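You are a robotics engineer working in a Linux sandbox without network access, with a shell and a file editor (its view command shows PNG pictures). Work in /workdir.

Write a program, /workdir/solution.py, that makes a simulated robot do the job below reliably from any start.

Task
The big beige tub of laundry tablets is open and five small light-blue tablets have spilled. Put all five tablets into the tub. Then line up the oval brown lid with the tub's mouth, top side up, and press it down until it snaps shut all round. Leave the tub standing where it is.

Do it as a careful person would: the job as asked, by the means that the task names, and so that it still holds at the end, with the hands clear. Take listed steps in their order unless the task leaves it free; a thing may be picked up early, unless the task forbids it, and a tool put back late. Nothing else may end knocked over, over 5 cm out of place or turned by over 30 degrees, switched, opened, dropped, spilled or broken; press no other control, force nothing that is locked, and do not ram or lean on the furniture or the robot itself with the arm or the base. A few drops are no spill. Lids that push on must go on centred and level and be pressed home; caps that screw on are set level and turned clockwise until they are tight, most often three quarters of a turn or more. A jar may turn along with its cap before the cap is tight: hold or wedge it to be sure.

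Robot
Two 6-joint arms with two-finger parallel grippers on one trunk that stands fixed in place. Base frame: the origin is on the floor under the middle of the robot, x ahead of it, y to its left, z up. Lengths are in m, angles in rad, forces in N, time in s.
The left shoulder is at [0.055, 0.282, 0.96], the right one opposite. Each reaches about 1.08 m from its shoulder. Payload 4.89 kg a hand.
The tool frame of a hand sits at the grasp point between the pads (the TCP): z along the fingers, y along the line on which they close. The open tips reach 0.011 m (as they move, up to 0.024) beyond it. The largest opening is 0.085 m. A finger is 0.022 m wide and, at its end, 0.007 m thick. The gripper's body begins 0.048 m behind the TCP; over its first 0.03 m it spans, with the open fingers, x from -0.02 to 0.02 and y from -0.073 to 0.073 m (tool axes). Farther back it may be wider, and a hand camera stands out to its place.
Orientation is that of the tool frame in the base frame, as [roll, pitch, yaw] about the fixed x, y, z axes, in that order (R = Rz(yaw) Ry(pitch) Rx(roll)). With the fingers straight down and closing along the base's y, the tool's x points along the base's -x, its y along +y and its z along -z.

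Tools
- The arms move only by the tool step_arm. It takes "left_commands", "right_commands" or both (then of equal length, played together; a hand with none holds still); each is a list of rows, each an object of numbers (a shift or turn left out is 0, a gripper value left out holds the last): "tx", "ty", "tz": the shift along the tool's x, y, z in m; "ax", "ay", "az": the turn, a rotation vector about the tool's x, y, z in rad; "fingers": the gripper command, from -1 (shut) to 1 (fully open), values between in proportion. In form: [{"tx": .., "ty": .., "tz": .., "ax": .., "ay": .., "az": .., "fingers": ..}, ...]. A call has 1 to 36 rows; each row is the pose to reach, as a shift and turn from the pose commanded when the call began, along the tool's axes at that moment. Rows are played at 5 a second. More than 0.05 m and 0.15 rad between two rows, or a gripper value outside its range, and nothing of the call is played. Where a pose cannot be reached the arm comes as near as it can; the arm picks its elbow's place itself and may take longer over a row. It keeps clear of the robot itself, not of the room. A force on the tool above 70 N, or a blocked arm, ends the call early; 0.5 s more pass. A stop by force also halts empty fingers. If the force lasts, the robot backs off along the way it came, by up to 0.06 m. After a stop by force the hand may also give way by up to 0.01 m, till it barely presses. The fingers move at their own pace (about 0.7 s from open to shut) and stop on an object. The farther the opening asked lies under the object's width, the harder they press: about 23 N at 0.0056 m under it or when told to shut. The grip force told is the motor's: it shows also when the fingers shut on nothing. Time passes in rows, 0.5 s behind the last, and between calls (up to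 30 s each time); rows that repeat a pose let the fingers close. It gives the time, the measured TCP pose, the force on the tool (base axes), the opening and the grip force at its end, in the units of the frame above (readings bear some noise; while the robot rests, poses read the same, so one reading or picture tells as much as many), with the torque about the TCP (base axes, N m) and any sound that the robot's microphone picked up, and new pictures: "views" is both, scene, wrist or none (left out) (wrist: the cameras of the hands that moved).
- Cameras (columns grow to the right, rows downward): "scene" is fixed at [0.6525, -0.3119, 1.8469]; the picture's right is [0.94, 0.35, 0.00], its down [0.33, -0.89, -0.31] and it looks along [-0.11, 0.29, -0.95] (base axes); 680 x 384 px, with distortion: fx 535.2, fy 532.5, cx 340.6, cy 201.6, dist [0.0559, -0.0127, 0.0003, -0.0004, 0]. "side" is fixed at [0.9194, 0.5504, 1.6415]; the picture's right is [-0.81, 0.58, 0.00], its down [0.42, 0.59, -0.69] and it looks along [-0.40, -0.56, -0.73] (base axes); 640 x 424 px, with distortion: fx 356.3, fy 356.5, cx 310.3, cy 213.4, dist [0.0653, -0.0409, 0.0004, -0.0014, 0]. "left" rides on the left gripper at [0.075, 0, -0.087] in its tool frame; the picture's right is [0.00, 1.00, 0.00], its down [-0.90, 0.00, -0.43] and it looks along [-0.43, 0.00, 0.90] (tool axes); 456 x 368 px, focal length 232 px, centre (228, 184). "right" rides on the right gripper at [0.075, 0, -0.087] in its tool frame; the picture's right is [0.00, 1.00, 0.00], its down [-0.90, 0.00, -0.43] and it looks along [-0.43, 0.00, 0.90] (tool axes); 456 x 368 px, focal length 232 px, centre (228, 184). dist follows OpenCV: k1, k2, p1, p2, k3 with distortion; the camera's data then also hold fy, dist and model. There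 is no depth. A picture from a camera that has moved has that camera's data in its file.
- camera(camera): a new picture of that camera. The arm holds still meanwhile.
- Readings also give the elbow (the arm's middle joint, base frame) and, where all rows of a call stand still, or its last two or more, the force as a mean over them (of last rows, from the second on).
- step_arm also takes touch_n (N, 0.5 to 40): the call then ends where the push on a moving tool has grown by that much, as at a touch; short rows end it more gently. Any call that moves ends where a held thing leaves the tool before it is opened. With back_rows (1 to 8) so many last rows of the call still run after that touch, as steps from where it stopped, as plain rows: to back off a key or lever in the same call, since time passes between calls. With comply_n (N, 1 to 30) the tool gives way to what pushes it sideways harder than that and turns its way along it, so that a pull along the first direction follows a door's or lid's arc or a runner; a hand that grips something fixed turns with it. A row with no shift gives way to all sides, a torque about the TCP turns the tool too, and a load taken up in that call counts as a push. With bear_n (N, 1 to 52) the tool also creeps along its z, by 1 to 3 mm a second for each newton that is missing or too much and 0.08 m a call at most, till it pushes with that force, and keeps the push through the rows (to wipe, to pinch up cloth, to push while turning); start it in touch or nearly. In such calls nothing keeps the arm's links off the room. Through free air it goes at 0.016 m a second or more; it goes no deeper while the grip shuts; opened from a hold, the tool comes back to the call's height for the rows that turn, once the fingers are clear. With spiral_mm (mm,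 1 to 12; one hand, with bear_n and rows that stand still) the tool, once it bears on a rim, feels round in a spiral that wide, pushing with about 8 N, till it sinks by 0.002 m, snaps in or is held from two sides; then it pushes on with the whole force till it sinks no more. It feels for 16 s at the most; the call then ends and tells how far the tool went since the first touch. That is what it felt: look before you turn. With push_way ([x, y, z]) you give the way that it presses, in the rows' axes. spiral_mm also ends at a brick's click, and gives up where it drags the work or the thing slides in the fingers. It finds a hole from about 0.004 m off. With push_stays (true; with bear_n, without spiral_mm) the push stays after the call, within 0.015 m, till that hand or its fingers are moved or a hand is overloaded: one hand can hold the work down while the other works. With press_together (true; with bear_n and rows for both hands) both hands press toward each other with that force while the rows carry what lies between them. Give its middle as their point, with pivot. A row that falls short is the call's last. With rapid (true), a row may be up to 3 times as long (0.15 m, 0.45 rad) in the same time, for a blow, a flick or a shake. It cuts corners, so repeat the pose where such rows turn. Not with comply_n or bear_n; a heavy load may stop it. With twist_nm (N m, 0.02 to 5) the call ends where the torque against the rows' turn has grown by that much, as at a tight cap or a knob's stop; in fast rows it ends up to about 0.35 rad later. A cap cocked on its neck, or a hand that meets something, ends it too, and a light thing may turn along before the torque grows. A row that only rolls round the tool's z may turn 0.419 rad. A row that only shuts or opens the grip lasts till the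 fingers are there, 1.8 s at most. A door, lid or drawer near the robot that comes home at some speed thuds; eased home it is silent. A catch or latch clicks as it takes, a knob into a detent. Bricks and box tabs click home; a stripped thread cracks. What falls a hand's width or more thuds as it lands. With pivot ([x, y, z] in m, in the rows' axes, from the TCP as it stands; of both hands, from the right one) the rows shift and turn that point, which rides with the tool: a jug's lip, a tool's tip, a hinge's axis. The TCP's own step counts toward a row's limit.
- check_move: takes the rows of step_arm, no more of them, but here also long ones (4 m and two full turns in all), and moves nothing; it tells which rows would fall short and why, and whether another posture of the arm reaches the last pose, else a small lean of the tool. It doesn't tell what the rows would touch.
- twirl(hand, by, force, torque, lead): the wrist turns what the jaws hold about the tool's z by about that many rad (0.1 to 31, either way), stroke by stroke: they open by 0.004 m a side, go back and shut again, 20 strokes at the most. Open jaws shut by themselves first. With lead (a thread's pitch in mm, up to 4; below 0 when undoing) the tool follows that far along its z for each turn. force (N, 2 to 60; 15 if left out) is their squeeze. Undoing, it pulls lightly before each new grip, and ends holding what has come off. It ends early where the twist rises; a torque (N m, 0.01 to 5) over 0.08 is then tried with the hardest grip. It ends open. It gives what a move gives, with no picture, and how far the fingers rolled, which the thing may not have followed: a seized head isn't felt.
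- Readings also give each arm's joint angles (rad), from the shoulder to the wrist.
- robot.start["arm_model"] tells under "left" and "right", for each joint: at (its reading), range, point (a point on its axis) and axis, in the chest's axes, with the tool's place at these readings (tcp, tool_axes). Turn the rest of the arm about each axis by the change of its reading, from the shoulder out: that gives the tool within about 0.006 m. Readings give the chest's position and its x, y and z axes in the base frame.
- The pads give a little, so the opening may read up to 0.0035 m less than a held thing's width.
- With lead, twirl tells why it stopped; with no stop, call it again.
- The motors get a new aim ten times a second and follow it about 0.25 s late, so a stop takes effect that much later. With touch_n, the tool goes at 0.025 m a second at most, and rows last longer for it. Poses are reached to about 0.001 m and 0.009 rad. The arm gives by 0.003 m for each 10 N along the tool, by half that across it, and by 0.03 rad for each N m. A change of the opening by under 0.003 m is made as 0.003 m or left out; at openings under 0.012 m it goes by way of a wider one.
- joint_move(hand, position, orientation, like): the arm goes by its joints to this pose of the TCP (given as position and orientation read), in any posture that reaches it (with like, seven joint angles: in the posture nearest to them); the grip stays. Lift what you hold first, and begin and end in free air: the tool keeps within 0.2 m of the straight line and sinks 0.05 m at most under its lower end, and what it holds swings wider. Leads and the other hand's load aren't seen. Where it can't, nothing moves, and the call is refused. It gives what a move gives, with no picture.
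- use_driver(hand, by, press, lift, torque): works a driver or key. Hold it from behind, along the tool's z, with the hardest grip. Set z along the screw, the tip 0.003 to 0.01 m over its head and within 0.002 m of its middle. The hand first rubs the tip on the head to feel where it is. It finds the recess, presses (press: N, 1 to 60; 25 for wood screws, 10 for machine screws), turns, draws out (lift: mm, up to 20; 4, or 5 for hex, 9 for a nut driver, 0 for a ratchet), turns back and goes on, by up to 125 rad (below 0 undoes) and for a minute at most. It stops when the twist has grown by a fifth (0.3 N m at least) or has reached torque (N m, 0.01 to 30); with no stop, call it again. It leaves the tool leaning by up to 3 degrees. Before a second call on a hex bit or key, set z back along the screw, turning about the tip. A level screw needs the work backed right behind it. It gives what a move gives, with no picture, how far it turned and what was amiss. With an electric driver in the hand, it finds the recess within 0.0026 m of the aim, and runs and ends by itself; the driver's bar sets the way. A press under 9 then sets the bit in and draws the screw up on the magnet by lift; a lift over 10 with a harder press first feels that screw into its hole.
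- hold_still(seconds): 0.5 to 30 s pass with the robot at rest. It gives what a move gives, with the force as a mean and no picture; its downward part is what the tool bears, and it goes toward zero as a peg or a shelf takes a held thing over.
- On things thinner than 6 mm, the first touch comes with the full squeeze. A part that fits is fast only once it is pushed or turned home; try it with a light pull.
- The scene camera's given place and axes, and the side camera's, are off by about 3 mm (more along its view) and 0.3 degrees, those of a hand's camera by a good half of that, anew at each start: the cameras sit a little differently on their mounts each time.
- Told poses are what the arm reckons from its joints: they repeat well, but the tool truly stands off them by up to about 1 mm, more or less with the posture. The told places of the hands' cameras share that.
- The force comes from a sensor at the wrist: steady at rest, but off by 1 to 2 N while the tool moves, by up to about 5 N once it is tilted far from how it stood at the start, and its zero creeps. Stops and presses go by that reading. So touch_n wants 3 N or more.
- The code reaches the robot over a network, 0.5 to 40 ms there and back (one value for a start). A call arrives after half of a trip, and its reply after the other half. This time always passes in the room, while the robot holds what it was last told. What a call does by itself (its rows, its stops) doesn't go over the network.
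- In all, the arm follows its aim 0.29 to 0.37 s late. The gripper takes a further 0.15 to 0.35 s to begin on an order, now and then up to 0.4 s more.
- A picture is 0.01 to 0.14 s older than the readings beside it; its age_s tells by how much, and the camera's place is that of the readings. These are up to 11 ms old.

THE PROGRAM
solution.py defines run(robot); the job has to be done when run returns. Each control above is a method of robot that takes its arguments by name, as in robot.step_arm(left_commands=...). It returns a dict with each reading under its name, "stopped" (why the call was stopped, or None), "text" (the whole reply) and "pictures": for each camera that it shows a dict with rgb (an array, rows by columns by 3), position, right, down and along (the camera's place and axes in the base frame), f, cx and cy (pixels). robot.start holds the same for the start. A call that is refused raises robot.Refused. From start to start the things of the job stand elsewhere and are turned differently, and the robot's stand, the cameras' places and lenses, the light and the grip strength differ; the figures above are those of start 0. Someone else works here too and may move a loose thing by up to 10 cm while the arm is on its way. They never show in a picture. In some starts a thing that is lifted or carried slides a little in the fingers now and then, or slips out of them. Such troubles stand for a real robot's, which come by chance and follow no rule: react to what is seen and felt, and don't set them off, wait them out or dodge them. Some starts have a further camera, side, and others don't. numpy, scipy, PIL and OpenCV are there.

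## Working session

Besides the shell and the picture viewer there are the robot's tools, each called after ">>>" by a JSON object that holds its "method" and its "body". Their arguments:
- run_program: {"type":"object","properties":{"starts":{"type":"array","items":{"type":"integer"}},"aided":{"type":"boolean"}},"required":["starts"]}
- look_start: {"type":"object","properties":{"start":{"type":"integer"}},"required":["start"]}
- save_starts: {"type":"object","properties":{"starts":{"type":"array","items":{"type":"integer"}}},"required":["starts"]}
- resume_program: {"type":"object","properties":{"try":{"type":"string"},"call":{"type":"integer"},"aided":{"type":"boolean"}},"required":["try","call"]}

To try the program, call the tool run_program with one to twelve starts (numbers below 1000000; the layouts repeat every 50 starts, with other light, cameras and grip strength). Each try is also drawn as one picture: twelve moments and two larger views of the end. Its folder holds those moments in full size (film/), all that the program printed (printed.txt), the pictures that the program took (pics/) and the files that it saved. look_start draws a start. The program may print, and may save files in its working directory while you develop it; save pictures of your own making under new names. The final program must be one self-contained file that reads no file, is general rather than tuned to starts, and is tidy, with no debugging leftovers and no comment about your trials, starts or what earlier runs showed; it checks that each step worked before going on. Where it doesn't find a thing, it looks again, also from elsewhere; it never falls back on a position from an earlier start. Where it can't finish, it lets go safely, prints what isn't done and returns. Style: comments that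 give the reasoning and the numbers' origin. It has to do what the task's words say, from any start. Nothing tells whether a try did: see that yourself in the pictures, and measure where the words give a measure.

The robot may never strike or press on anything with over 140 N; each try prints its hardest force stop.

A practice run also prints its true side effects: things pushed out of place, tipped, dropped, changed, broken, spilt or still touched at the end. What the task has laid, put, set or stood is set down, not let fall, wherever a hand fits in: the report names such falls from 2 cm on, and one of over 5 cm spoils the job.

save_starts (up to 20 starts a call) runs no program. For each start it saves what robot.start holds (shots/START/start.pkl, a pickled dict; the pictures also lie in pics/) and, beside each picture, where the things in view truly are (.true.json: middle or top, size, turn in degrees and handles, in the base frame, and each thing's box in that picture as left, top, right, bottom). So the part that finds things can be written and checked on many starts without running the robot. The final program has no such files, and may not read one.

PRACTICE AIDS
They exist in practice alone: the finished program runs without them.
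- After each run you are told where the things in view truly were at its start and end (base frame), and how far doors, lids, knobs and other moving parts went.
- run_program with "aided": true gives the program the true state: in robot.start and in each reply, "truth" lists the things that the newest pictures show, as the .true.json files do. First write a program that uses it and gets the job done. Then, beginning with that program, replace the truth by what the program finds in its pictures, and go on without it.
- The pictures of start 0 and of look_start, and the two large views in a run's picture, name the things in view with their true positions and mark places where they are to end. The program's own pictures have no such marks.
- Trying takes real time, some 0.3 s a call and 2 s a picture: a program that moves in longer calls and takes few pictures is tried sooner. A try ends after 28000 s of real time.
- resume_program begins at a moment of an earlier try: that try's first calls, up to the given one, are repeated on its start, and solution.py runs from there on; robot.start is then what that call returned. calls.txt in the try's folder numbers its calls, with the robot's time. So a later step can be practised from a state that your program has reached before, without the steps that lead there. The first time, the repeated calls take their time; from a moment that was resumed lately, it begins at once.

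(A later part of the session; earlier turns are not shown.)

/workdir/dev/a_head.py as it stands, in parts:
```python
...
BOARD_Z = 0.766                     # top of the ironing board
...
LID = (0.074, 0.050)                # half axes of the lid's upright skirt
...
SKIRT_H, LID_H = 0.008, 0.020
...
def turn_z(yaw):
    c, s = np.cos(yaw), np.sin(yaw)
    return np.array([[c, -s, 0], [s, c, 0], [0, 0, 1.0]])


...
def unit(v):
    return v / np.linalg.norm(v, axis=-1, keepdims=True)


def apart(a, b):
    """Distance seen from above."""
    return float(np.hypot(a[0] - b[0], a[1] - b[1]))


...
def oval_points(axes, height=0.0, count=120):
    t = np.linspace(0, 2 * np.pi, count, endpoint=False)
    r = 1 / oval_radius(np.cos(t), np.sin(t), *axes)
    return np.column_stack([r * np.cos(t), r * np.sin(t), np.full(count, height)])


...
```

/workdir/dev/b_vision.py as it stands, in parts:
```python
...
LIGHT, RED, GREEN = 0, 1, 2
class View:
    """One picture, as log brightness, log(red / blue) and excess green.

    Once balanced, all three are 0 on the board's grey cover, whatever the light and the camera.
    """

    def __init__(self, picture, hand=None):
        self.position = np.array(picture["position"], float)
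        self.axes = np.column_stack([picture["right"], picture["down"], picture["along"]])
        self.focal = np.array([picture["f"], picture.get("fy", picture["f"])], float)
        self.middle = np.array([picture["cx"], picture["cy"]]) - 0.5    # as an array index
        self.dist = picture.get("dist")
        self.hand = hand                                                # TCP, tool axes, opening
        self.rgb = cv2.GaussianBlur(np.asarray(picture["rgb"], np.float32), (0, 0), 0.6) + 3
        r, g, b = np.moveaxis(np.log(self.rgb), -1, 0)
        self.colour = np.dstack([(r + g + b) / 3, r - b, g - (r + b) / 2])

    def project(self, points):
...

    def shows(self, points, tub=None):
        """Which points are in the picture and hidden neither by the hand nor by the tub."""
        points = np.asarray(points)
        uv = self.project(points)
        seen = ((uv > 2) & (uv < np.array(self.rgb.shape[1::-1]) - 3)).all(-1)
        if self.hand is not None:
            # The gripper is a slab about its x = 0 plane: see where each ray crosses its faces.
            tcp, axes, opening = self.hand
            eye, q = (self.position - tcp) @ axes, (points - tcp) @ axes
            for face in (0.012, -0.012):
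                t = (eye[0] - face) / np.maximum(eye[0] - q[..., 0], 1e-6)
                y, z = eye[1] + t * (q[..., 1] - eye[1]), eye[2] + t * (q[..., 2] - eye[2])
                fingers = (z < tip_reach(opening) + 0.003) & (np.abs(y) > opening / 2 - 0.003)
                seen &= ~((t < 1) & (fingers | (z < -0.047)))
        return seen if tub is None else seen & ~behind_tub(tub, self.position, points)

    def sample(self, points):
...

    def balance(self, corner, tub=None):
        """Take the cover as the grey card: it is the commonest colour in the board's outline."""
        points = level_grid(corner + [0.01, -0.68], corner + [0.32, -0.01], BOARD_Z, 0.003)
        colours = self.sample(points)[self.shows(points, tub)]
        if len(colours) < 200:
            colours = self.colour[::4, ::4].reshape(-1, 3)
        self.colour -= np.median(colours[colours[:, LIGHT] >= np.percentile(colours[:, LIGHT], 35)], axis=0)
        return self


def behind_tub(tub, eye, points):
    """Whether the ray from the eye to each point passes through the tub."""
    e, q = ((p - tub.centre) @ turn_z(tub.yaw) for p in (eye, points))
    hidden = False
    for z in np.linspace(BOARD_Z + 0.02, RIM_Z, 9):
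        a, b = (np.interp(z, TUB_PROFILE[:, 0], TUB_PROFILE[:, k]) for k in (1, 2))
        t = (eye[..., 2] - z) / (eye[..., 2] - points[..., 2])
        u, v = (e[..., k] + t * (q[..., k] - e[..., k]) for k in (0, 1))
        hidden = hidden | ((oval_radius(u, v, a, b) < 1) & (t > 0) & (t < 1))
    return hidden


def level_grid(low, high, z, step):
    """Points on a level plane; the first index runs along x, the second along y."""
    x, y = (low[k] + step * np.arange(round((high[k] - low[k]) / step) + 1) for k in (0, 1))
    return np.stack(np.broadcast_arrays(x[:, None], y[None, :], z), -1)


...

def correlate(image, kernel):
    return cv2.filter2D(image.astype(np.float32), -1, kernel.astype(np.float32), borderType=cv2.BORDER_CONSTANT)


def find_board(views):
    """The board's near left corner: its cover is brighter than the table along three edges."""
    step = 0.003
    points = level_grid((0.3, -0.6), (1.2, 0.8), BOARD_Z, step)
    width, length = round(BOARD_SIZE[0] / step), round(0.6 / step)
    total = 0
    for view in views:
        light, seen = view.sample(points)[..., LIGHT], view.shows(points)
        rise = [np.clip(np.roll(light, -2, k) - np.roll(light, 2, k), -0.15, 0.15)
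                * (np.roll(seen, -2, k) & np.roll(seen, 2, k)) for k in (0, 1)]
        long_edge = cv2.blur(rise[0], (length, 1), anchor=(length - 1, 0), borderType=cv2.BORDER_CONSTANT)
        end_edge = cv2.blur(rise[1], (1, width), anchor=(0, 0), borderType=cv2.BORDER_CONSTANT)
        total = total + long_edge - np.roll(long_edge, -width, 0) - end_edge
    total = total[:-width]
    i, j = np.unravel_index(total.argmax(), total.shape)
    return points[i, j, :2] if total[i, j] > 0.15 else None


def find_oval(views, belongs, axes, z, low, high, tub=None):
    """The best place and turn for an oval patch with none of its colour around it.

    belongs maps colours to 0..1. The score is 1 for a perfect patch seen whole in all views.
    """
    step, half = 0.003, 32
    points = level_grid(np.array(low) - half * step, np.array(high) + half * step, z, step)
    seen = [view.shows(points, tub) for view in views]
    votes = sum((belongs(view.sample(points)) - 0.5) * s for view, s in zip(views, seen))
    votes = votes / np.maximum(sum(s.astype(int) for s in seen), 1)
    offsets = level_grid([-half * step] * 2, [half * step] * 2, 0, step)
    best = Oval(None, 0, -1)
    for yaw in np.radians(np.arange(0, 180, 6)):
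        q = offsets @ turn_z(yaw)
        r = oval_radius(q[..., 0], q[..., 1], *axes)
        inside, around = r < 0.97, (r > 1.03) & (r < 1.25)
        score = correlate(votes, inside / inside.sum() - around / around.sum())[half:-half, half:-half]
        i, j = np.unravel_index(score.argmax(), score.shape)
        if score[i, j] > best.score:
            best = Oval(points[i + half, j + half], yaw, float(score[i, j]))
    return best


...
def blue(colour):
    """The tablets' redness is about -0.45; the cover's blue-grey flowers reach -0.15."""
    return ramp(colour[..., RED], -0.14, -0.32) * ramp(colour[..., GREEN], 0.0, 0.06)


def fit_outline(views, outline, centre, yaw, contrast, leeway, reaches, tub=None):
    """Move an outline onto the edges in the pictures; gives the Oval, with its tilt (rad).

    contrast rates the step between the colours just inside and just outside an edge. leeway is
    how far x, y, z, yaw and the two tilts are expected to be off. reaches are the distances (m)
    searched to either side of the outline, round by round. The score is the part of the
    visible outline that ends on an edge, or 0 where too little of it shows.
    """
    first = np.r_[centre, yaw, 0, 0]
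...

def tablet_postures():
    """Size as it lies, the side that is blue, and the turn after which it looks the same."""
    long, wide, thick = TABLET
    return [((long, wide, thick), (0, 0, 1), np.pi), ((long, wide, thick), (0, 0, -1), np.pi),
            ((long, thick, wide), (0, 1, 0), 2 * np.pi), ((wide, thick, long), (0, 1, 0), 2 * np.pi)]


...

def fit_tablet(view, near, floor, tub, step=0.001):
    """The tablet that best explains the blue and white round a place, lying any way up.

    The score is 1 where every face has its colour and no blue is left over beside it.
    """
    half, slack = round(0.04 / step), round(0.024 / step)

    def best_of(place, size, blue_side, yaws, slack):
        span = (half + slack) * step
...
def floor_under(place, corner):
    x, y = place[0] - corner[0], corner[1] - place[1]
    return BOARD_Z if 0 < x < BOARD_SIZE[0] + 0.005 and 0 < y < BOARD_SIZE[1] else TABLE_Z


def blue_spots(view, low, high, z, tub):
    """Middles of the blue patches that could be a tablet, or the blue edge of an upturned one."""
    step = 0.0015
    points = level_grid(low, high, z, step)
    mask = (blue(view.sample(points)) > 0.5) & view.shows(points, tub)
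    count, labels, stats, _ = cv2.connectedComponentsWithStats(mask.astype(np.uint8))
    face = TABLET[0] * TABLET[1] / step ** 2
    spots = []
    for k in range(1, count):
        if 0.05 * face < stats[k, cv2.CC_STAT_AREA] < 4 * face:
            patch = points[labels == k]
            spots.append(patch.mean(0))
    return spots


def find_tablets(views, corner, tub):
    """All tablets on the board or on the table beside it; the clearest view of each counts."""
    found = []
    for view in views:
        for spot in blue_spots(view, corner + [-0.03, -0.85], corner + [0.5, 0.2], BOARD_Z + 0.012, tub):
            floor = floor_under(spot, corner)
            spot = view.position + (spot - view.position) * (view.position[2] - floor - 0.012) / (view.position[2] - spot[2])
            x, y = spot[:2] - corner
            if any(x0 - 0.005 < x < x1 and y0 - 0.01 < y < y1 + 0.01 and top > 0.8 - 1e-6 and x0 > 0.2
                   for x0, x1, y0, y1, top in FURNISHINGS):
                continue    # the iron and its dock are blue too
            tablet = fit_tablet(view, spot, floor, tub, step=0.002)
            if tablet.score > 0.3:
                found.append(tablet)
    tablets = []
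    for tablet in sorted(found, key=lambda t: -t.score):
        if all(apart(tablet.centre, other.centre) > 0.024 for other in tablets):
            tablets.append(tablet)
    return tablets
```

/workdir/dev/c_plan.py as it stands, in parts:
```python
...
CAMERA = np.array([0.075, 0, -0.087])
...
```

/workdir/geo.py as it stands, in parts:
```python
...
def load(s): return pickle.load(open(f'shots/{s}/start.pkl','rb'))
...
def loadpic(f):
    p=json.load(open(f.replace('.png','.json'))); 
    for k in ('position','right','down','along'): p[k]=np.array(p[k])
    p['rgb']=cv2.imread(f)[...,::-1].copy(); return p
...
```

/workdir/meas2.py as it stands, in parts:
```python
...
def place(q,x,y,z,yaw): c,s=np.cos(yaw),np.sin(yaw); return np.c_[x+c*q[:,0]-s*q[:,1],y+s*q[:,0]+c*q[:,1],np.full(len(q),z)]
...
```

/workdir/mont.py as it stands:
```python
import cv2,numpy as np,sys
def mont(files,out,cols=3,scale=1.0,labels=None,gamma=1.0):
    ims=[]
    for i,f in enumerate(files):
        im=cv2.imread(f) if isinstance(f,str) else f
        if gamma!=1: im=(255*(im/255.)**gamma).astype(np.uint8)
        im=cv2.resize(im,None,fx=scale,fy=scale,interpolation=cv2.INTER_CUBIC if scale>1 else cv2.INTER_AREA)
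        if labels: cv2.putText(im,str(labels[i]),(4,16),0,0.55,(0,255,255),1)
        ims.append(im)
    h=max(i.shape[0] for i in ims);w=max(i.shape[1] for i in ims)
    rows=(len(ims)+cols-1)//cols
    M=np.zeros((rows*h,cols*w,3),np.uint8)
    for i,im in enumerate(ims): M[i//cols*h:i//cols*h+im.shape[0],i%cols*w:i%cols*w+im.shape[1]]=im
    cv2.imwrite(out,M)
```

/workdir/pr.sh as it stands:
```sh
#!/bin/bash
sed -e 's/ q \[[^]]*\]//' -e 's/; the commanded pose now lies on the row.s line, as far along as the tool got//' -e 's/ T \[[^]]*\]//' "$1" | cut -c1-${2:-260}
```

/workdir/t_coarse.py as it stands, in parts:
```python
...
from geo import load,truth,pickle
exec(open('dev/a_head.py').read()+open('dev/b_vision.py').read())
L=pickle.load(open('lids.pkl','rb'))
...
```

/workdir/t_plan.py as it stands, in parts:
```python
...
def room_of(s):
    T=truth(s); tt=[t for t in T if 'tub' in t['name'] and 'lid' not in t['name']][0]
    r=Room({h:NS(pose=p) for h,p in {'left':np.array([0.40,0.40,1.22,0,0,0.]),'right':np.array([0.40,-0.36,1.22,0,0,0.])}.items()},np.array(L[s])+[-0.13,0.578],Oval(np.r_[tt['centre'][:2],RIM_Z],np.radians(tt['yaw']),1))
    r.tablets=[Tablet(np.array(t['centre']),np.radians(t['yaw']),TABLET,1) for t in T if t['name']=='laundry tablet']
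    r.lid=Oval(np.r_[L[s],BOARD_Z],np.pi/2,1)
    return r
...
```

```bash
cd /workdir && python - <<'EOF'
from geo import *
from scipy.spatial.transform import Rotation
A=[]
for s in range(50):
    d=load(s)
    for h in('left','right'):
        p=d['pictures'][h];R=Rotation.from_euler('xyz',d[h+'_orientation']).as_matrix()
        A.append([*R.T@(np.array(p['position'])-d[h+'_position']),*R.T@np.array(p['along']),p['f'],p['cx'],p['cy'],*p['rgb'].shape[:2],'dist' in p])
np.set_printoptions(suppress=True,precision=4,linewidth=200)
print(np.min(A,0));print(np.max(A,0))
EOF
cat runs/007_start0/calls.txt | head -100 | cut -c1-110 | tail -55; ./pr.sh runs/007_start0/printed.txt 150 | sed -n 14,40p
```

```text
[  0.0739  -0.0013  -0.0879  -0.4322  -0.0022   0.9017 232.3    228.     184.     368.     456.       0.    ]
[  0.0763   0.0011  -0.0869  -0.4275   0.002    0.904  232.3    228.     184.     368.     456.       0.    ]
22 31.4 s camera
23 33.5 s step_arm
24 36.5 s step_arm
25 36.5 s camera
26 43.1 s step_arm
27 43.2 s camera
28 43.2 s camera
29 44.7 s step_arm
30 44.7 s camera
31 46.2 s step_arm
32 48.7 s step_arm
33 52.0 s step_arm
34 53.9 s step_arm
35 55.8 s step_arm
36 58.0 s step_arm
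37 61.3 s step_arm
38 64.6 s step_arm
39 64.6 s camera
40 66.1 s step_arm
41 66.1 s camera
42 68.7 s step_arm
43 68.7 s camera
44 70.2 s step_arm
45 70.2 s camera
46 72.1 s step_arm
47 72.1 s camera
48 73.8 s step_arm
49 77.5 s step_arm
50 78.8 s step_arm
51 78.8 s camera
52 80.1 s step_arm
53 80.1 s camera
54 81.4 s step_arm
55 81.5 s camera
56 82.8 s step_arm
57 82.8 s camera
58 84.1 s step_arm
59 84.1 s camera
60 85.4 s step_arm
61 85.4 s camera
62 86.7 s step_arm
63 86.7 s camera
64 88.0 s step_arm
65 88.0 s camera
66 89.3 s step_arm
67 89.4 s camera
68 90.7 s step_arm
69 90.7 s camera
70 92.0 s step_arm
71 92.0 s camera
72 93.3 s step_arm
73 93.3 s camera
74 95.1 s step_arm
75 95.1 s camera
76 95.1 s camera
grip left t 44.7 want None at [0.6196, -0.0241, 0.9178] [-3.14, -0.005, 3.141] F [0.1, -0.1, -0.2] w 0.0405 0.1 stop None ['heard: thud']
go left t 46.2 want [ 0.62  -0.024  1.06 ] at [0.6194, -0.0242, 1.0605] [3.135, 0.003, 3.142] F [0.6, 0.2, 0.0] w 0.0405 0.0 stop None []
go left t 48.7 want [0.5  0.3  1.15] at [0.499, 0.2994, 1.149] [-3.138, -0.002, 3.14] F [-0.1, -0.2, 0.1] w 0.0851 0.1 stop None []
go right t 52.0 want [ 0.65  -0.315  1.   ] at [0.6501, -0.3153, 0.9999] [-3.136, 0.002, 1.569] F [-0.4, 0.4, -0.7] w 0.0851 0.0 stop None []
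go right t 53.9 want [ 0.65  -0.315  0.82 ] at [0.6514, -0.3148, 0.8199] [3.138, -0.002, 1.569] F [0.9, 0.0, -0.5] w 0.0851 0.0 stop None []
go right t 55.8 want [ 0.65   -0.315   0.7795] at [0.6497, -0.315, 0.7802] [3.136, -0.002, 1.569] F [0.2, 0.2, -0.3] w 0.0851 0.1 stop None []
grip right t 58.0 want None at [0.6496, -0.3149, 0.7805] [3.137, -0.003, 1.578] F [-0.5, 0.4, 2.4] w 0.0789 22.3 stop None []
go right t 61.3 want [ 0.65  -0.315  1.03 ] at [0.6505, -0.3146, 1.0292] [-3.14, 0.002, 1.569] F [0.0, 0.2, -1.3] w 0.0789 22.7 stop None []
go right t 64.6 want [ 0.6211 -0.089   1.03  ] at [0.6217, -0.0881, 1.0297] [-3.138, 0.0, 1.586] F [0.6, -0.8, -0.7] w 0.0789 22.2 stop None []
[([0.621, -0.023, 1.025], -89.0, 1, [1.014, 1.036])]
go right t 66.1 want [ 0.6211 -0.089   1.    ] at [0.6215, -0.0894, 1.0001] [3.138, -0.001, 1.586] F [0.1, 0.1, -0.2] w 0.0789 22.3 stop None []
[([0.621, -0.024, 0.996], -89.0, 0, [0.985, 1.006])]
go right t 68.7 want [ 0.6211 -0.089   0.994 ] at [0.6213, -0.0891, 0.9945] [3.141, 0.0, 1.592] F [1.3, -0.4, 0.2] w 0.078 20.9 stop stopped in row 7 
[([0.621, -0.024, 0.872], 92.0, 0, [0.766, 0.978]), ([0.62, -0.023, 0.99], -89.0, 1, [0.979, 1.001])]
grip right t 70.2 want None at [0.6213, -0.089, 0.9946] [3.141, 0.0, 1.592] F [0.8, 0.1, 0.3] w 0.0851 0.0 stop None []
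[([0.621, -0.024, 0.872], 92.0, 0, [0.766, 0.978]), ([0.621, -0.024, 0.99], -89.0, 0, [0.98, 1.0])]
go right t 72.1 want [ 0.6211 -0.089   1.05  ] at [0.6205, -0.0893, 1.0499] [3.141, 0.0, 1.592] F [0.2, -0.2, -1.5] w 0.0851 0.1 stop None []
[([0.621, -0.024, 0.872], 92.0, 0, [0.766, 0.978]), ([0.621, -0.024, 0.99], -89.0, 0, [0.98, 1.0])]
go right t 73.8 want [ 0.62  -0.024  1.05 ] at [0.6204, -0.0231, 1.0497] [-3.14, 0.005, 1.583] F [0.7, -0.3, -0.9] w 0.0 18.5 stop None []
go right t 77.5 want [ 0.62  -0.024  1.   ] at [0.6208, -0.0237, 1.0228] [-3.14, 0.005, 1.583] F [0.5, 0.3, 0.5] w 0.0 18.4 stop stopped in row 16 (ri
go right t 78.8 want [ 0.62   -0.024   1.0208] at [0.6198, -0.0238, 1.0226] [3.136, -0.006, 1.593] F [0.9, 0.8, 3.3] w 0.0 12.6 stop None []
[([0.621, -0.024, 0.872], 92.0, 0, [0.766, 0.978]), ([0.621, -0.024, 0.99], -89.0, 0, [0.98, 1.0])]
go right t 80.1 want [ 0.62   -0.024   1.0206] at [0.6202, -0.0241, 1.0225] [-3.142, -0.002, 1.585] F [0.1, 0.9, 7.5] w 0.0 13.0 stop None []
[([0.621, -0.024, 0.872], 92.0, 0, [0.766, 0.978]), ([0.621, -0.024, 0.99], -89.0, 0, [0.979, 1.0])]
go right t 81.4 want [ 0.62   -0.024   1.0205] at [0.6199, -0.0241, 1.0224] [3.141, 0.0, 1.594] F [1.9, 0.2, 11.4] w 0.0 12.8 stop None []
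[([0.621, -0.024, 0.872], 92.0, 0, [0.766, 0.978]), ([0.621, -0.024, 0.99], -89.0, 0, [0.979, 1.0])]
go right t 82.8 want [ 0.62   -0.024   1.0204] at [0.6202, -0.0237, 1.0223] [-3.138, 0.0, 1.586] F [0.2, -0.2, 15.5] w 0.0 13.4 stop None []
```

```bash
cd /workdir && cat > t_fine.py <<'EOF'
from t_plan import *
from geo import loadpic
from mont import mont
import glob
def hv(f,w):
    p=loadpic(f); x=-0.4298*p['along']-0.9029*p['down']; z=0.9029*p['along']-0.4298*p['down']; R=np.column_stack([x,p['right'],z])
    return View(p,(p['position']-R@CAMERA,R,w)),p
def show(p,v,pts):
    im=cv2.resize((255*(p['rgb'][...,::-1]/255.)**0.6).astype(np.uint8),None,fx=1.4,fy=1.4,interpolation=cv2.INTER_CUBIC)
    for q,s in zip((v.project(pts)+0.5)*1.4-0.5,v.shows(pts)): cv2.circle(im,tuple(np.round(q*16).astype(int)),12,(0,255,0) if s else (0,0,255),-1,shift=4)
    return im
def boxpts(t):
    e=np.linspace(-.5,.5,9); P=[(a,b,.5) for a in e for b in(-.5,.5)]+[(b,a,.5) for a in e for b in(-.5,.5)]
    return np.array(P)*t.size@turn_z(t.yaw).T+t.centre
if __name__=='__main__':
    r=room_of(0); ims=[]
    for n,w in((5,.05),(13,.028),(24,.05),(27,.028)):
        v,p=hv(f'runs/007_start0/pics/{n:03d}_left.png',w); v.balance(r.corner,r.tub); t0=time.time()
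        T=[fit_tablet(v,s,BOARD_Z,r.tub) for s in blue_spots(v,r.corner+[-0.03,-0.85],r.corner+[0.5,0.2],BOARD_Z+0.012,r.tub)]
        print(n,v.hand[0].round(3),[(t.centre.round(4).tolist(),round(np.degrees(t.yaw)),t.size,round(t.score,2)) for t in T],round(time.time()-t0,1))
        ims.append(show(p,v,np.concatenate([boxpts(t) for t in T])))
    for n,w,c in((49,.079,(0.621,-0.023,1.015)),(51,.079,(0.621,-0.024,0.986)),(56,.085,(0.621,-0.024,0.98)),(58,.085,(0.621,-0.024,0.98)),(91,.085,(0.621,-0.024,0.978))):
        v,p=hv(f'runs/007_start0/pics/{n:03d}_right.png',w)
        for off in((0,0,0),(0.004,-0.003,0.002)):
            l,tilt=fit_outline([v],oval_points(LID,SKIRT_H),np.array(c)+off,np.radians(88),bluer_outside,np.array([.01,.01,.004,.2,.04,.04]),(0.010,0.004,0.0015,0.001))
            print(n,v.hand[0].round(4),l.centre.round(4),round(np.degrees(l.yaw),1),round(l.score,2),round(np.degrees(tilt),1))
        ims.append(show(p,v,oval_points(LID,SKIRT_H)@turn_z(l.yaw).T+l.centre))
    mont(ims,'v/fine.png',3,1)
EOF
python t_fine.py
```

```text
5 [0.67  0.276 0.83 ] [([0.6275, 0.1514, 0.775], 102, (0.038, 0.028, 0.018), 0.48), ([0.6661, 0.2763, 0.775], 92, (0.038, 0.028, 0.018), 0.81), ([0.6937, 0.1961, 0.775], 148, (0.038, 0.028, 0.018), 0.69), ([0.8145, 0.26, 0.775], 56, (0.038, 0.028, 0.018), 0.06)] 1.7
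13 [ 0.618 -0.024  1.04 ] [([0.6301, 0.2893, 0.775], 26, (0.038, 0.028, 0.018), 0.52), ([0.6329, 0.1547, 0.775], 100, (0.038, 0.028, 0.018), 0.29), ([0.6955, 0.1971, 0.775], 148, (0.038, 0.028, 0.018), 0.77), ([0.8486, -0.05, 0.775], 90, (0.038, 0.028, 0.018), 0.31), ([1.0315, -0.0754, 0.785], 38, (0.028, 0.018, 0.038), 0.71), ([1.0277, 0.0053, 0.785], 144, (0.028, 0.018, 0.038), 0.43), ([1.045, 0.0026, 0.785], 124, (0.028, 0.018, 0.038), 0.69)] 2.7
24 [0.694 0.198 0.83 ] [([0.6293, 0.1564, 0.775], 102, (0.038, 0.028, 0.018), 0.77), ([0.6264, 0.2887, 0.775], 26, (0.038, 0.028, 0.018), 0.45), ([0.6936, 0.1961, 0.775], 148, (0.038, 0.028, 0.018), 0.84)] 1.2
27 [0.694 0.198 0.794] [([0.6295, 0.1539, 0.775], 102, (0.038, 0.028, 0.018), 0.77), ([0.6269, 0.2894, 0.775], 26, (0.038, 0.028, 0.018), 0.21), ([0.6938, 0.1959, 0.775], 148, (0.038, 0.028, 0.018), 0.72)] 1.3
49 [ 0.6212 -0.0882  1.0301] [ 0.6208 -0.0246  1.0136] 91.2 0.6 0.7
49 [ 0.6212 -0.0882  1.0301] [ 0.6349 -0.0414  1.0163] 98.5 0.47 30.8
51 [ 0.6209 -0.0893  1.0006] [ 0.6203 -0.0269  0.9848] 91.9 0.62 2.4
51 [ 0.6209 -0.0893  1.0006] [ 0.6343 -0.0395  0.991 ] 94.5 0.46 31.4
56 [ 0.6209 -0.0893  0.9951] [ 0.6204 -0.0272  0.979 ] 92.3 0.66 3.2
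56 [ 0.6209 -0.0893  0.9951] [ 0.6202 -0.0268  0.9792] 92.3 0.65 3.1
58 [ 0.6202 -0.0894  1.0507] [ 0.6191 -0.0131  0.9889] 82.8 0.59 24.4
58 [ 0.6202 -0.0894  1.0507] [ 0.621  -0.0232  0.9779] 90.9 0.63 2.8
91 [ 0.6189 -0.0244  1.0782] [ 0.6204 -0.0254  0.9772] 91.0 0.86 0.5
91 [ 0.6189 -0.0244  1.0782] [ 0.6205 -0.0255  0.977 ] 91.1 0.88 0.4
```

View /workdir/v/fine.png

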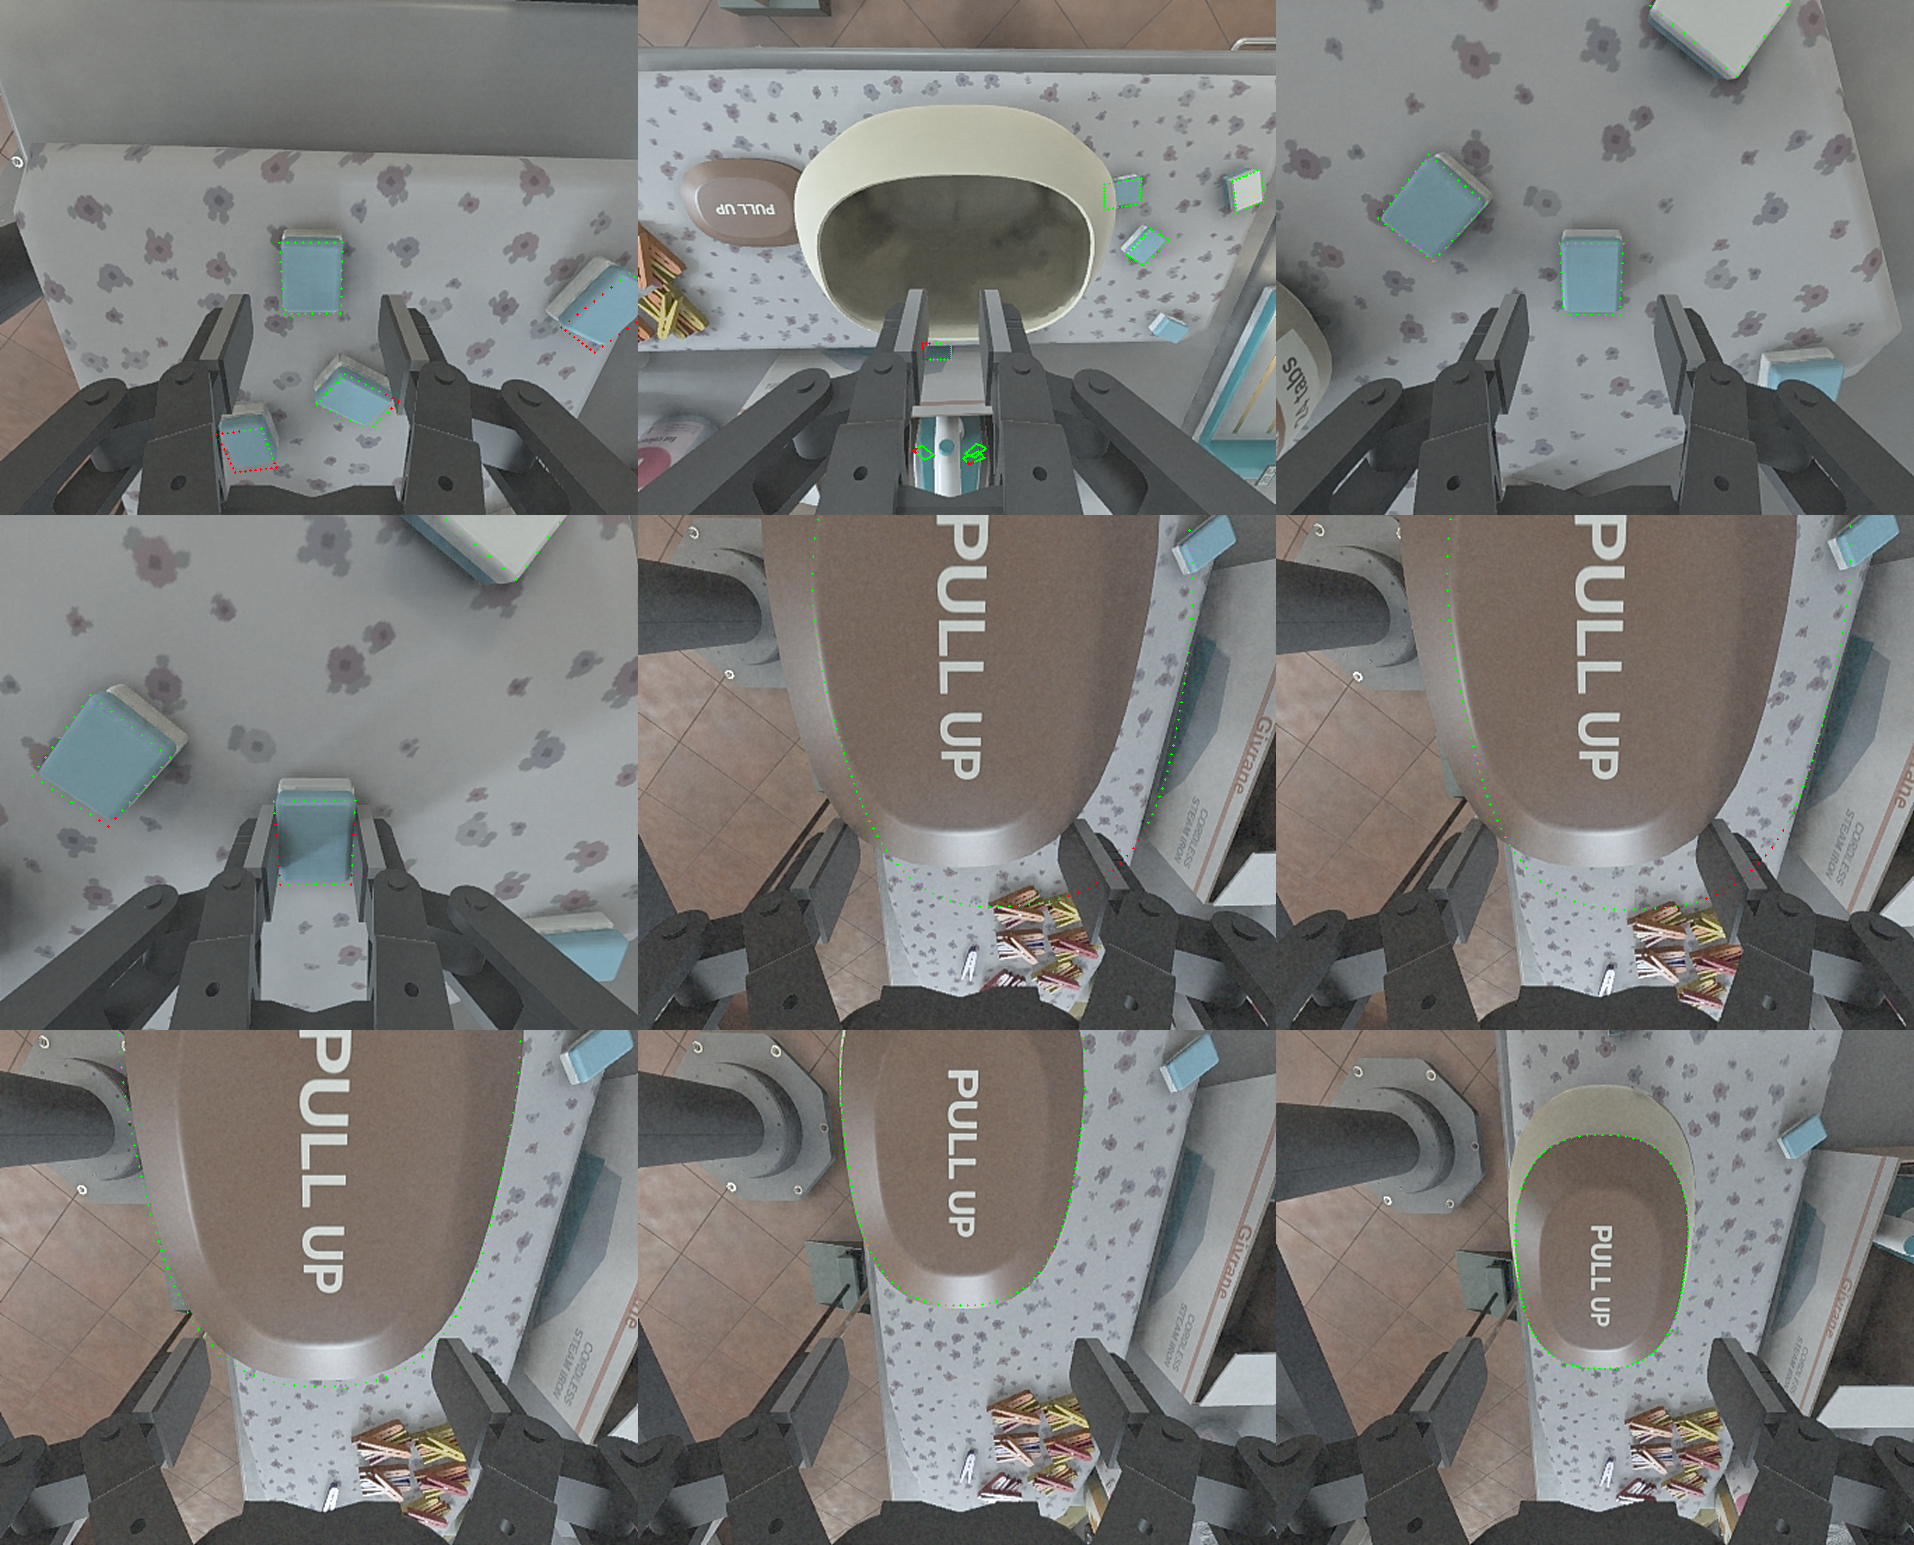

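```bash
cd /workdir && python - <<'EOF'
s=open('dev/b_vision.py').read()
s=s.replace('''        self.hand = hand                                                # TCP, tool axes, opening
''','''        self.hand = hand                                                # TCP, tool axes, opening
        self.corner = self.tub = None
''')
s=s.replace('''    def shows(self, points, tub=None):
        """Which points are in the picture and hidden neither by the hand nor by the tub."""''','''    def shows(self, points):
        """Which points are in the picture, and not hidden by the hand or by anything known."""''')
s=s.replace('''        return seen if tub is None else seen & ~behind_tub(tub, self.position, points)
''','''        if self.corner is not None:
            seen &= ~behind_furnishings(self.corner, self.position, points)
        if self.tub is not None:
            seen &= ~behind_tub(self.tub, self.position, points)
        return seen
''')
s=s.replace('''    def balance(self, corner, tub=None):
        """Take the cover as the grey card: it is the commonest colour in the board's outline."""
''','''    def place(self, corner, tub=None):
        """Note where board and tub stand, and take the cover's commonest colour as the grey card."""
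        self.corner, self.tub = corner, tub
''')
s=s.replace("    Once balanced, all three","    Once placed in the room, all three")
s=s.replace("shows(points, tub)","shows(points)").replace("(t > 0) & (t < 1))","(t > 0) & (t < 0.98))")
s=s.replace("def level_grid(",'''def behind_furnishings(corner, eye, points):
    """Whether the ray from the eye to each point meets one of the boxes, the wall apart."""
    hidden, ray = False, points - eye + 1e-9
    for x0, x1, y0, y1, top in FURNISHINGS[:-1]:
        a, b = ((np.array([corner[0] + x, corner[1] + y, z]) - eye) / ray for x, y, z in ((x0, y0, 0), (x1, y1, top)))
        enters, leaves = np.minimum(a, b).max(-1), np.maximum(a, b).min(-1)
        hidden = hidden | ((enters < leaves) & (enters < 1) & (leaves > 0))
    return hidden


def level_grid(''',1)
s=s.replace("def find_oval(views, belongs, axes, z, low, high, tub=None):","def find_oval(views, belongs, axes, z, low, high):")

a=s.index("def fit_outline("); b=s.index("def tablet_postures(")
s=s[:a]+'''def fit_outline(views, outline, oval, contrast, height_leeway):
    """Move a level outline onto the edges in the pictures.

    contrast rates the step from the colour just inside an edge to that just outside. The score is
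    the part of the visible outline that ends on an edge, or 0 where too little of it shows.
    """
    x = first = np.r_[oval.centre, oval.yaw]
    leeway = np.array([0.02, 0.02, height_leeway, 0.2])
    for reach in (0.008, 0.004, 0.0015, 0.001):     # searched to either side of the outline
        edges = []
        for view in views:
            points = outline @ turn_z(x[3]).T + x[:3]
            uv = view.project(points)
            normal = unit(np.roll(uv, -1, 0) - np.roll(uv, 1, 0))[:, ::-1] * [1, -1]
            normal *= np.sign(np.sum((uv - uv.mean(0)) * normal))
            pixels = max(2.0, reach * view.focal[0] / np.linalg.norm(x[:3] - view.position))
            along = np.arange(-pixels - 1, pixels + 1.01, 0.25)
            q = uv[:, None] + normal[:, None] * along[:, None]
            rgb = np.stack([interpolate(view.rgb[..., k], q) for k in range(3)], -1)
            steps = contrast(rgb[:, :-8], rgb[:, 8:])
            shown = view.shows(points)
            found = shown & (steps.max(1) > 0.06 * rgb[:, :4].mean((1, 2)))
            edges.append((view, found, uv + normal * along[steps.argmax(1) + 4, None], normal, shown))

        def misses(x):
            points = outline @ turn_z(x[3]).T + x[:3]
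            return np.concatenate([((view.project(points) - at) * normal).sum(1)[found]
                                   for view, found, at, normal, _ in edges])

        def cost(x):
            # Edges of other things are outliers; the leeway holds what the edges leave open.
            miss = misses(x) / max(0.4, pixels / 5)
            return np.r_[np.sign(miss) * np.sqrt(np.log1p(miss ** 2)), (x - first) / leeway]

        x = least_squares(cost, x, x_scale=leeway, max_nfev=25).x
    shown = sum(edge[-1].sum() for edge in edges)
    score = (np.abs(misses(x)) < 0.8).sum() / shown if shown > 0.3 * len(outline) else 0.0
    return Oval(x[:3], x[3], float(score))


def fit_mouth(views, tub, height_leeway=1e-4):
    return fit_outline(views, oval_points(MOUTH), tub, lambda inside, outside: (outside - inside).mean(-1),
                       height_leeway)


def fit_lid(view, lid):
    """From above, the outline is the skirt's upper edge; the cover holds more green and blue."""
    return fit_outline([view], oval_points(LID, SKIRT_H), lid,
                       lambda inside, outside: (outside - inside)[..., 1:].mean(-1), 0.002)


def find_tub(views, corner):
    """The tub's mouth, a dark oval at the rim's height; None where it does not show."""
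    tub = find_oval(views, dark, MOUTH, RIM_Z, corner + [0.02, -0.75], corner + [0.32, -0.02])
    if tub.score < 0.4:
        return None
    tub = fit_mouth(views, fit_mouth(views, tub))
    return tub if tub.score > 0.3 else None


def find_lid(views, base_z, low, high):
    lid = find_oval(views, brown, LID, base_z + SKIRT_H, low, high)
    return lid._replace(centre=lid.centre - [0, 0, SKIRT_H]) if lid.score > 0.45 else None


PRINT_STEP = 0.0006     # about a pixel in a close look
PRINT_GRID = level_grid((-0.042, -0.015), (0.042, 0.015), LID_H, PRINT_STEP)


def whiteness(view, points):
    """Brightness over that of the surroundings, which drops the gloss and the shadows."""
    light = interpolate(view.colour[..., LIGHT], view.project(points))
    return light - cv2.GaussianBlur(light, (0, 0), 8)


def read_print(view, lid):
    """The lettering on the lid's top. It shows the lid's place later on, when the outline stands
    against a floor of the same brown or is half outside the picture."""
    return whiteness(view, PRINT_GRID @ turn_z(lid.yaw).T + lid.centre)


def follow_print(view, lettering, lid):
    """The lid by its lettering, within 0.018 and 0.25 rad of where it is expected, and its tilt.

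    The score is the correlation with the lettering as first read.
    """
    wide = level_grid((-0.06, -0.033), (0.06, 0.033), LID_H, PRINT_STEP)
    best = (-1, None)
    for half_turn, turn, rise in product((0, np.pi), np.arange(-0.25, 0.26, 0.05), (-0.005, 0, 0.005)):
        yaw, centre = lid.yaw + half_turn + turn, lid.centre + [0, 0, rise]
        seen = whiteness(view, wide @ turn_z(yaw).T + centre)
        _, score, _, (j, i) = cv2.minMaxLoc(cv2.matchTemplate(seen, lettering, cv2.TM_CCOEFF_NORMED))
        if score > best[0]:
            best = (score, np.r_[centre + turn_z(yaw) @ (wide[i, j] - PRINT_GRID[0, 0]), yaw, 0, 0])

    def difference(x):
        axes = turn_z(x[3]) @ Rotation.from_rotvec([x[4], x[5], 0]).as_matrix()
        seen = whiteness(view, PRINT_GRID @ axes.T + x[:3]).astype(float)
        return unit(seen.ravel() - seen.mean()) - unit(lettering.ravel() - lettering.mean())

    # A line of letters tells little of a tilt about itself, so that tilt is held near 0.
    scale = np.array([0.001, 0.001, 0.001, 0.03, 0.03, 0.03])
    step = least_squares(lambda d: np.r_[difference(best[1] + (d - 1) * scale), (d[4:] - 1) * [0.03, 0.003]],
                         np.ones(6), diff_step=0.02, max_nfev=30).x
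    x = best[1] + (step - 1) * scale
    return Oval(x[:3], x[3], float(1 - np.sum(difference(x) ** 2) / 2)), float(np.hypot(x[4], x[5]))


'''+s[b:]
s=s.replace("def correlate(image, kernel):",'''def interpolate(image, uv):
    return map_coordinates(image, (uv[..., 1], uv[..., 0]), order=1, mode="nearest")


def correlate(image, kernel):''')
s=s.replace("def fit_tablet(view, near, floor, tub, step=0.001):","def fit_tablet(view, near, floor, step):")
s=s.replace("def blue_spots(view, low, high, z, tub):","def blue_spots(view, low, high, z):")
a=s.index("def find_tablets(")
s=s[:a]+'''def find_tablets(view):
    """The tablets that a picture shows on the board or on the table beside it."""
    corner, eye, found = view.corner, view.position, []
    for spot in blue_spots(view, corner + [-0.03, -0.85], corner + [0.5, 0.2], BOARD_Z + 0.012):
        floor = floor_under(spot, corner)
        spot = eye + (spot - eye) * (eye[2] - floor - 0.012) / (eye[2] - spot[2])
        if view.shows(spot):
            found.append(fit_tablet(view, spot, floor, 0.001 if np.linalg.norm(spot - eye) < 0.22 else 0.002))
    return distinct(sorted((tablet for tablet in found if tablet.score > 0.33), key=lambda t: -t.score))


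def distinct(tablets):
    """Of sightings too close together to be two tablets, keep the first."""
    kept = []
    for tablet in tablets:
        if all(apart(tablet.centre, other.centre) > 0.024 for other in kept):
            kept.append(tablet)
    return kept
'''
s=s.replace('''    spots = []
    for k in range(1, count):
        if 0.05 * face < stats[k, cv2.CC_STAT_AREA] < 4 * face:
            patch = points[labels == k]
            spots.append(patch.mean(0))
    return spots
''','''    return [points[labels == k].mean(0) for k in range(1, count) if 0.05 < stats[k, cv2.CC_STAT_AREA] / face < 4]
''')
open('dev/b_vision.py','w').write(s)
EOF
cat > t_fine2.py <<'EOF'
from t_fine import *
r=room_of(0); ims=[]
for f in sorted(glob.glob('runs/005_start0/pics/*right.png'))[1:]:
    v,p=hv(f,0.085); v.place(r.corner,r.tub)
    l=find_lid([v],BOARD_Z,r.lid.centre[:2]-0.1,r.lid.centre[:2]+0.1)
    if l is None: continue
    l2=fit_lid(v,l); print(f[-13:],v.position.round(3),l.centre.round(4),round(l.score,2),l2.centre.round(4),round(np.degrees(l2.yaw),1),round(l2.score,2))
    if len(ims)==0 and np.linalg.norm(v.position-l2.centre)<0.25 and l2.score>0.7: pr=read_print(v,l2); ims.append(show(p,v,oval_points(LID,SKIRT_H)@turn_z(l2.yaw).T+l2.centre)); ims.append(cv2.resize(np.dstack([np.clip(128+pr*200,0,255).astype(np.uint8)]*3),None,fx=2,fy=2))
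for n,w,c in((49,.079,(0.621,-0.023,1.015)),(51,.079,(0.621,-0.024,0.986)),(56,.085,(0.621,-0.024,0.98)),(58,.085,(0.621,-0.024,0.98)),(91,.085,(0.621,-0.024,0.978))):
    v,p=hv(f'runs/007_start0/pics/{n:03d}_right.png',w)
    for off in((0,0,0),(0.008,-0.006,0.003)):
        t0=time.time();l,tilt=follow_print(v,pr,Oval(np.array(c)+off,np.radians(85),1))
        print(n,v.hand[0].round(4),l.centre.round(4),round(np.degrees(l.yaw),1),round(l.score,2),round(np.degrees(tilt),1),round(time.time()-t0,2))
    ims.append(show(p,v,oval_points(LID,SKIRT_H)@turn_z(l.yaw).T+l.centre))
mont(ims[:6],'v/fine.png',3,0.8)
EOF
python t_fine2.py
```

```text
005_right.png [ 0.645 -0.246  0.97 ] [ 0.649 -0.248  0.766] 0.86 [ 0.6499 -0.2488  0.7642] 90.0 0.78
007_right.png [ 0.519 -0.247  0.921] [ 0.649 -0.248  0.766] 0.89 [ 0.6441 -0.2472  0.7697] 90.1 0.57
009_right.png [ 0.46  -0.24   0.861] [ 0.64  -0.251  0.766] 0.66 [ 0.6443 -0.2455  0.7622] 88.6 0.51
011_right.png [ 0.44  -0.239  0.816] [ 0.628 -0.245  0.766] 0.65 [ 0.6092 -0.2336  0.7713] 84.6 0.54
019_right.png [ 0.529 -0.025  1.132] [ 0.649 -0.245  0.766] 0.69 [ 0.6484 -0.2437  0.7701] 91.7 0.89
022_right.png [ 0.359 -0.024  1.021] [ 0.649 -0.245  0.766] 0.83 [ 0.6362 -0.2377  0.7754] 93.7 0.69
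49 [ 0.6212 -0.0882  1.0301] [ 0.6221 -0.0239  1.0137] 90.9 0.84 2.8 0.31
49 [ 0.6212 -0.0882  1.0301] [ 0.6221 -0.0242  1.0134] 90.8 0.84 2.5 0.27
51 [ 0.6209 -0.0893  1.0006] [ 0.622  -0.0251  0.9843] 90.7 0.84 3.1 0.33
51 [ 0.6209 -0.0893  1.0006] [ 0.6217 -0.0251  0.9842] 90.9 0.84 2.6 0.31
56 [ 0.6209 -0.0893  0.9951] [ 0.6214 -0.0244  0.9788] 91.1 0.84 2.5 0.28
56 [ 0.6209 -0.0893  0.9951] [ 0.6212 -0.0247  0.9785] 90.9 0.84 1.7 0.27
58 [ 0.6202 -0.0894  1.0507] [ 0.6214 -0.025   0.9782] 91.0 0.98 1.6 0.28
58 [ 0.6202 -0.0894  1.0507] [ 0.6214 -0.025   0.9782] 91.0 0.98 1.6 0.27
91 [ 0.6189 -0.0244  1.0782] [ 0.6204 -0.0258  0.9767] 91.0 0.99 0.6 0.31
91 [ 0.6189 -0.0244  1.0782] [ 0.6205 -0.0258  0.9768] 91.1 0.99 0.6 0.28
```

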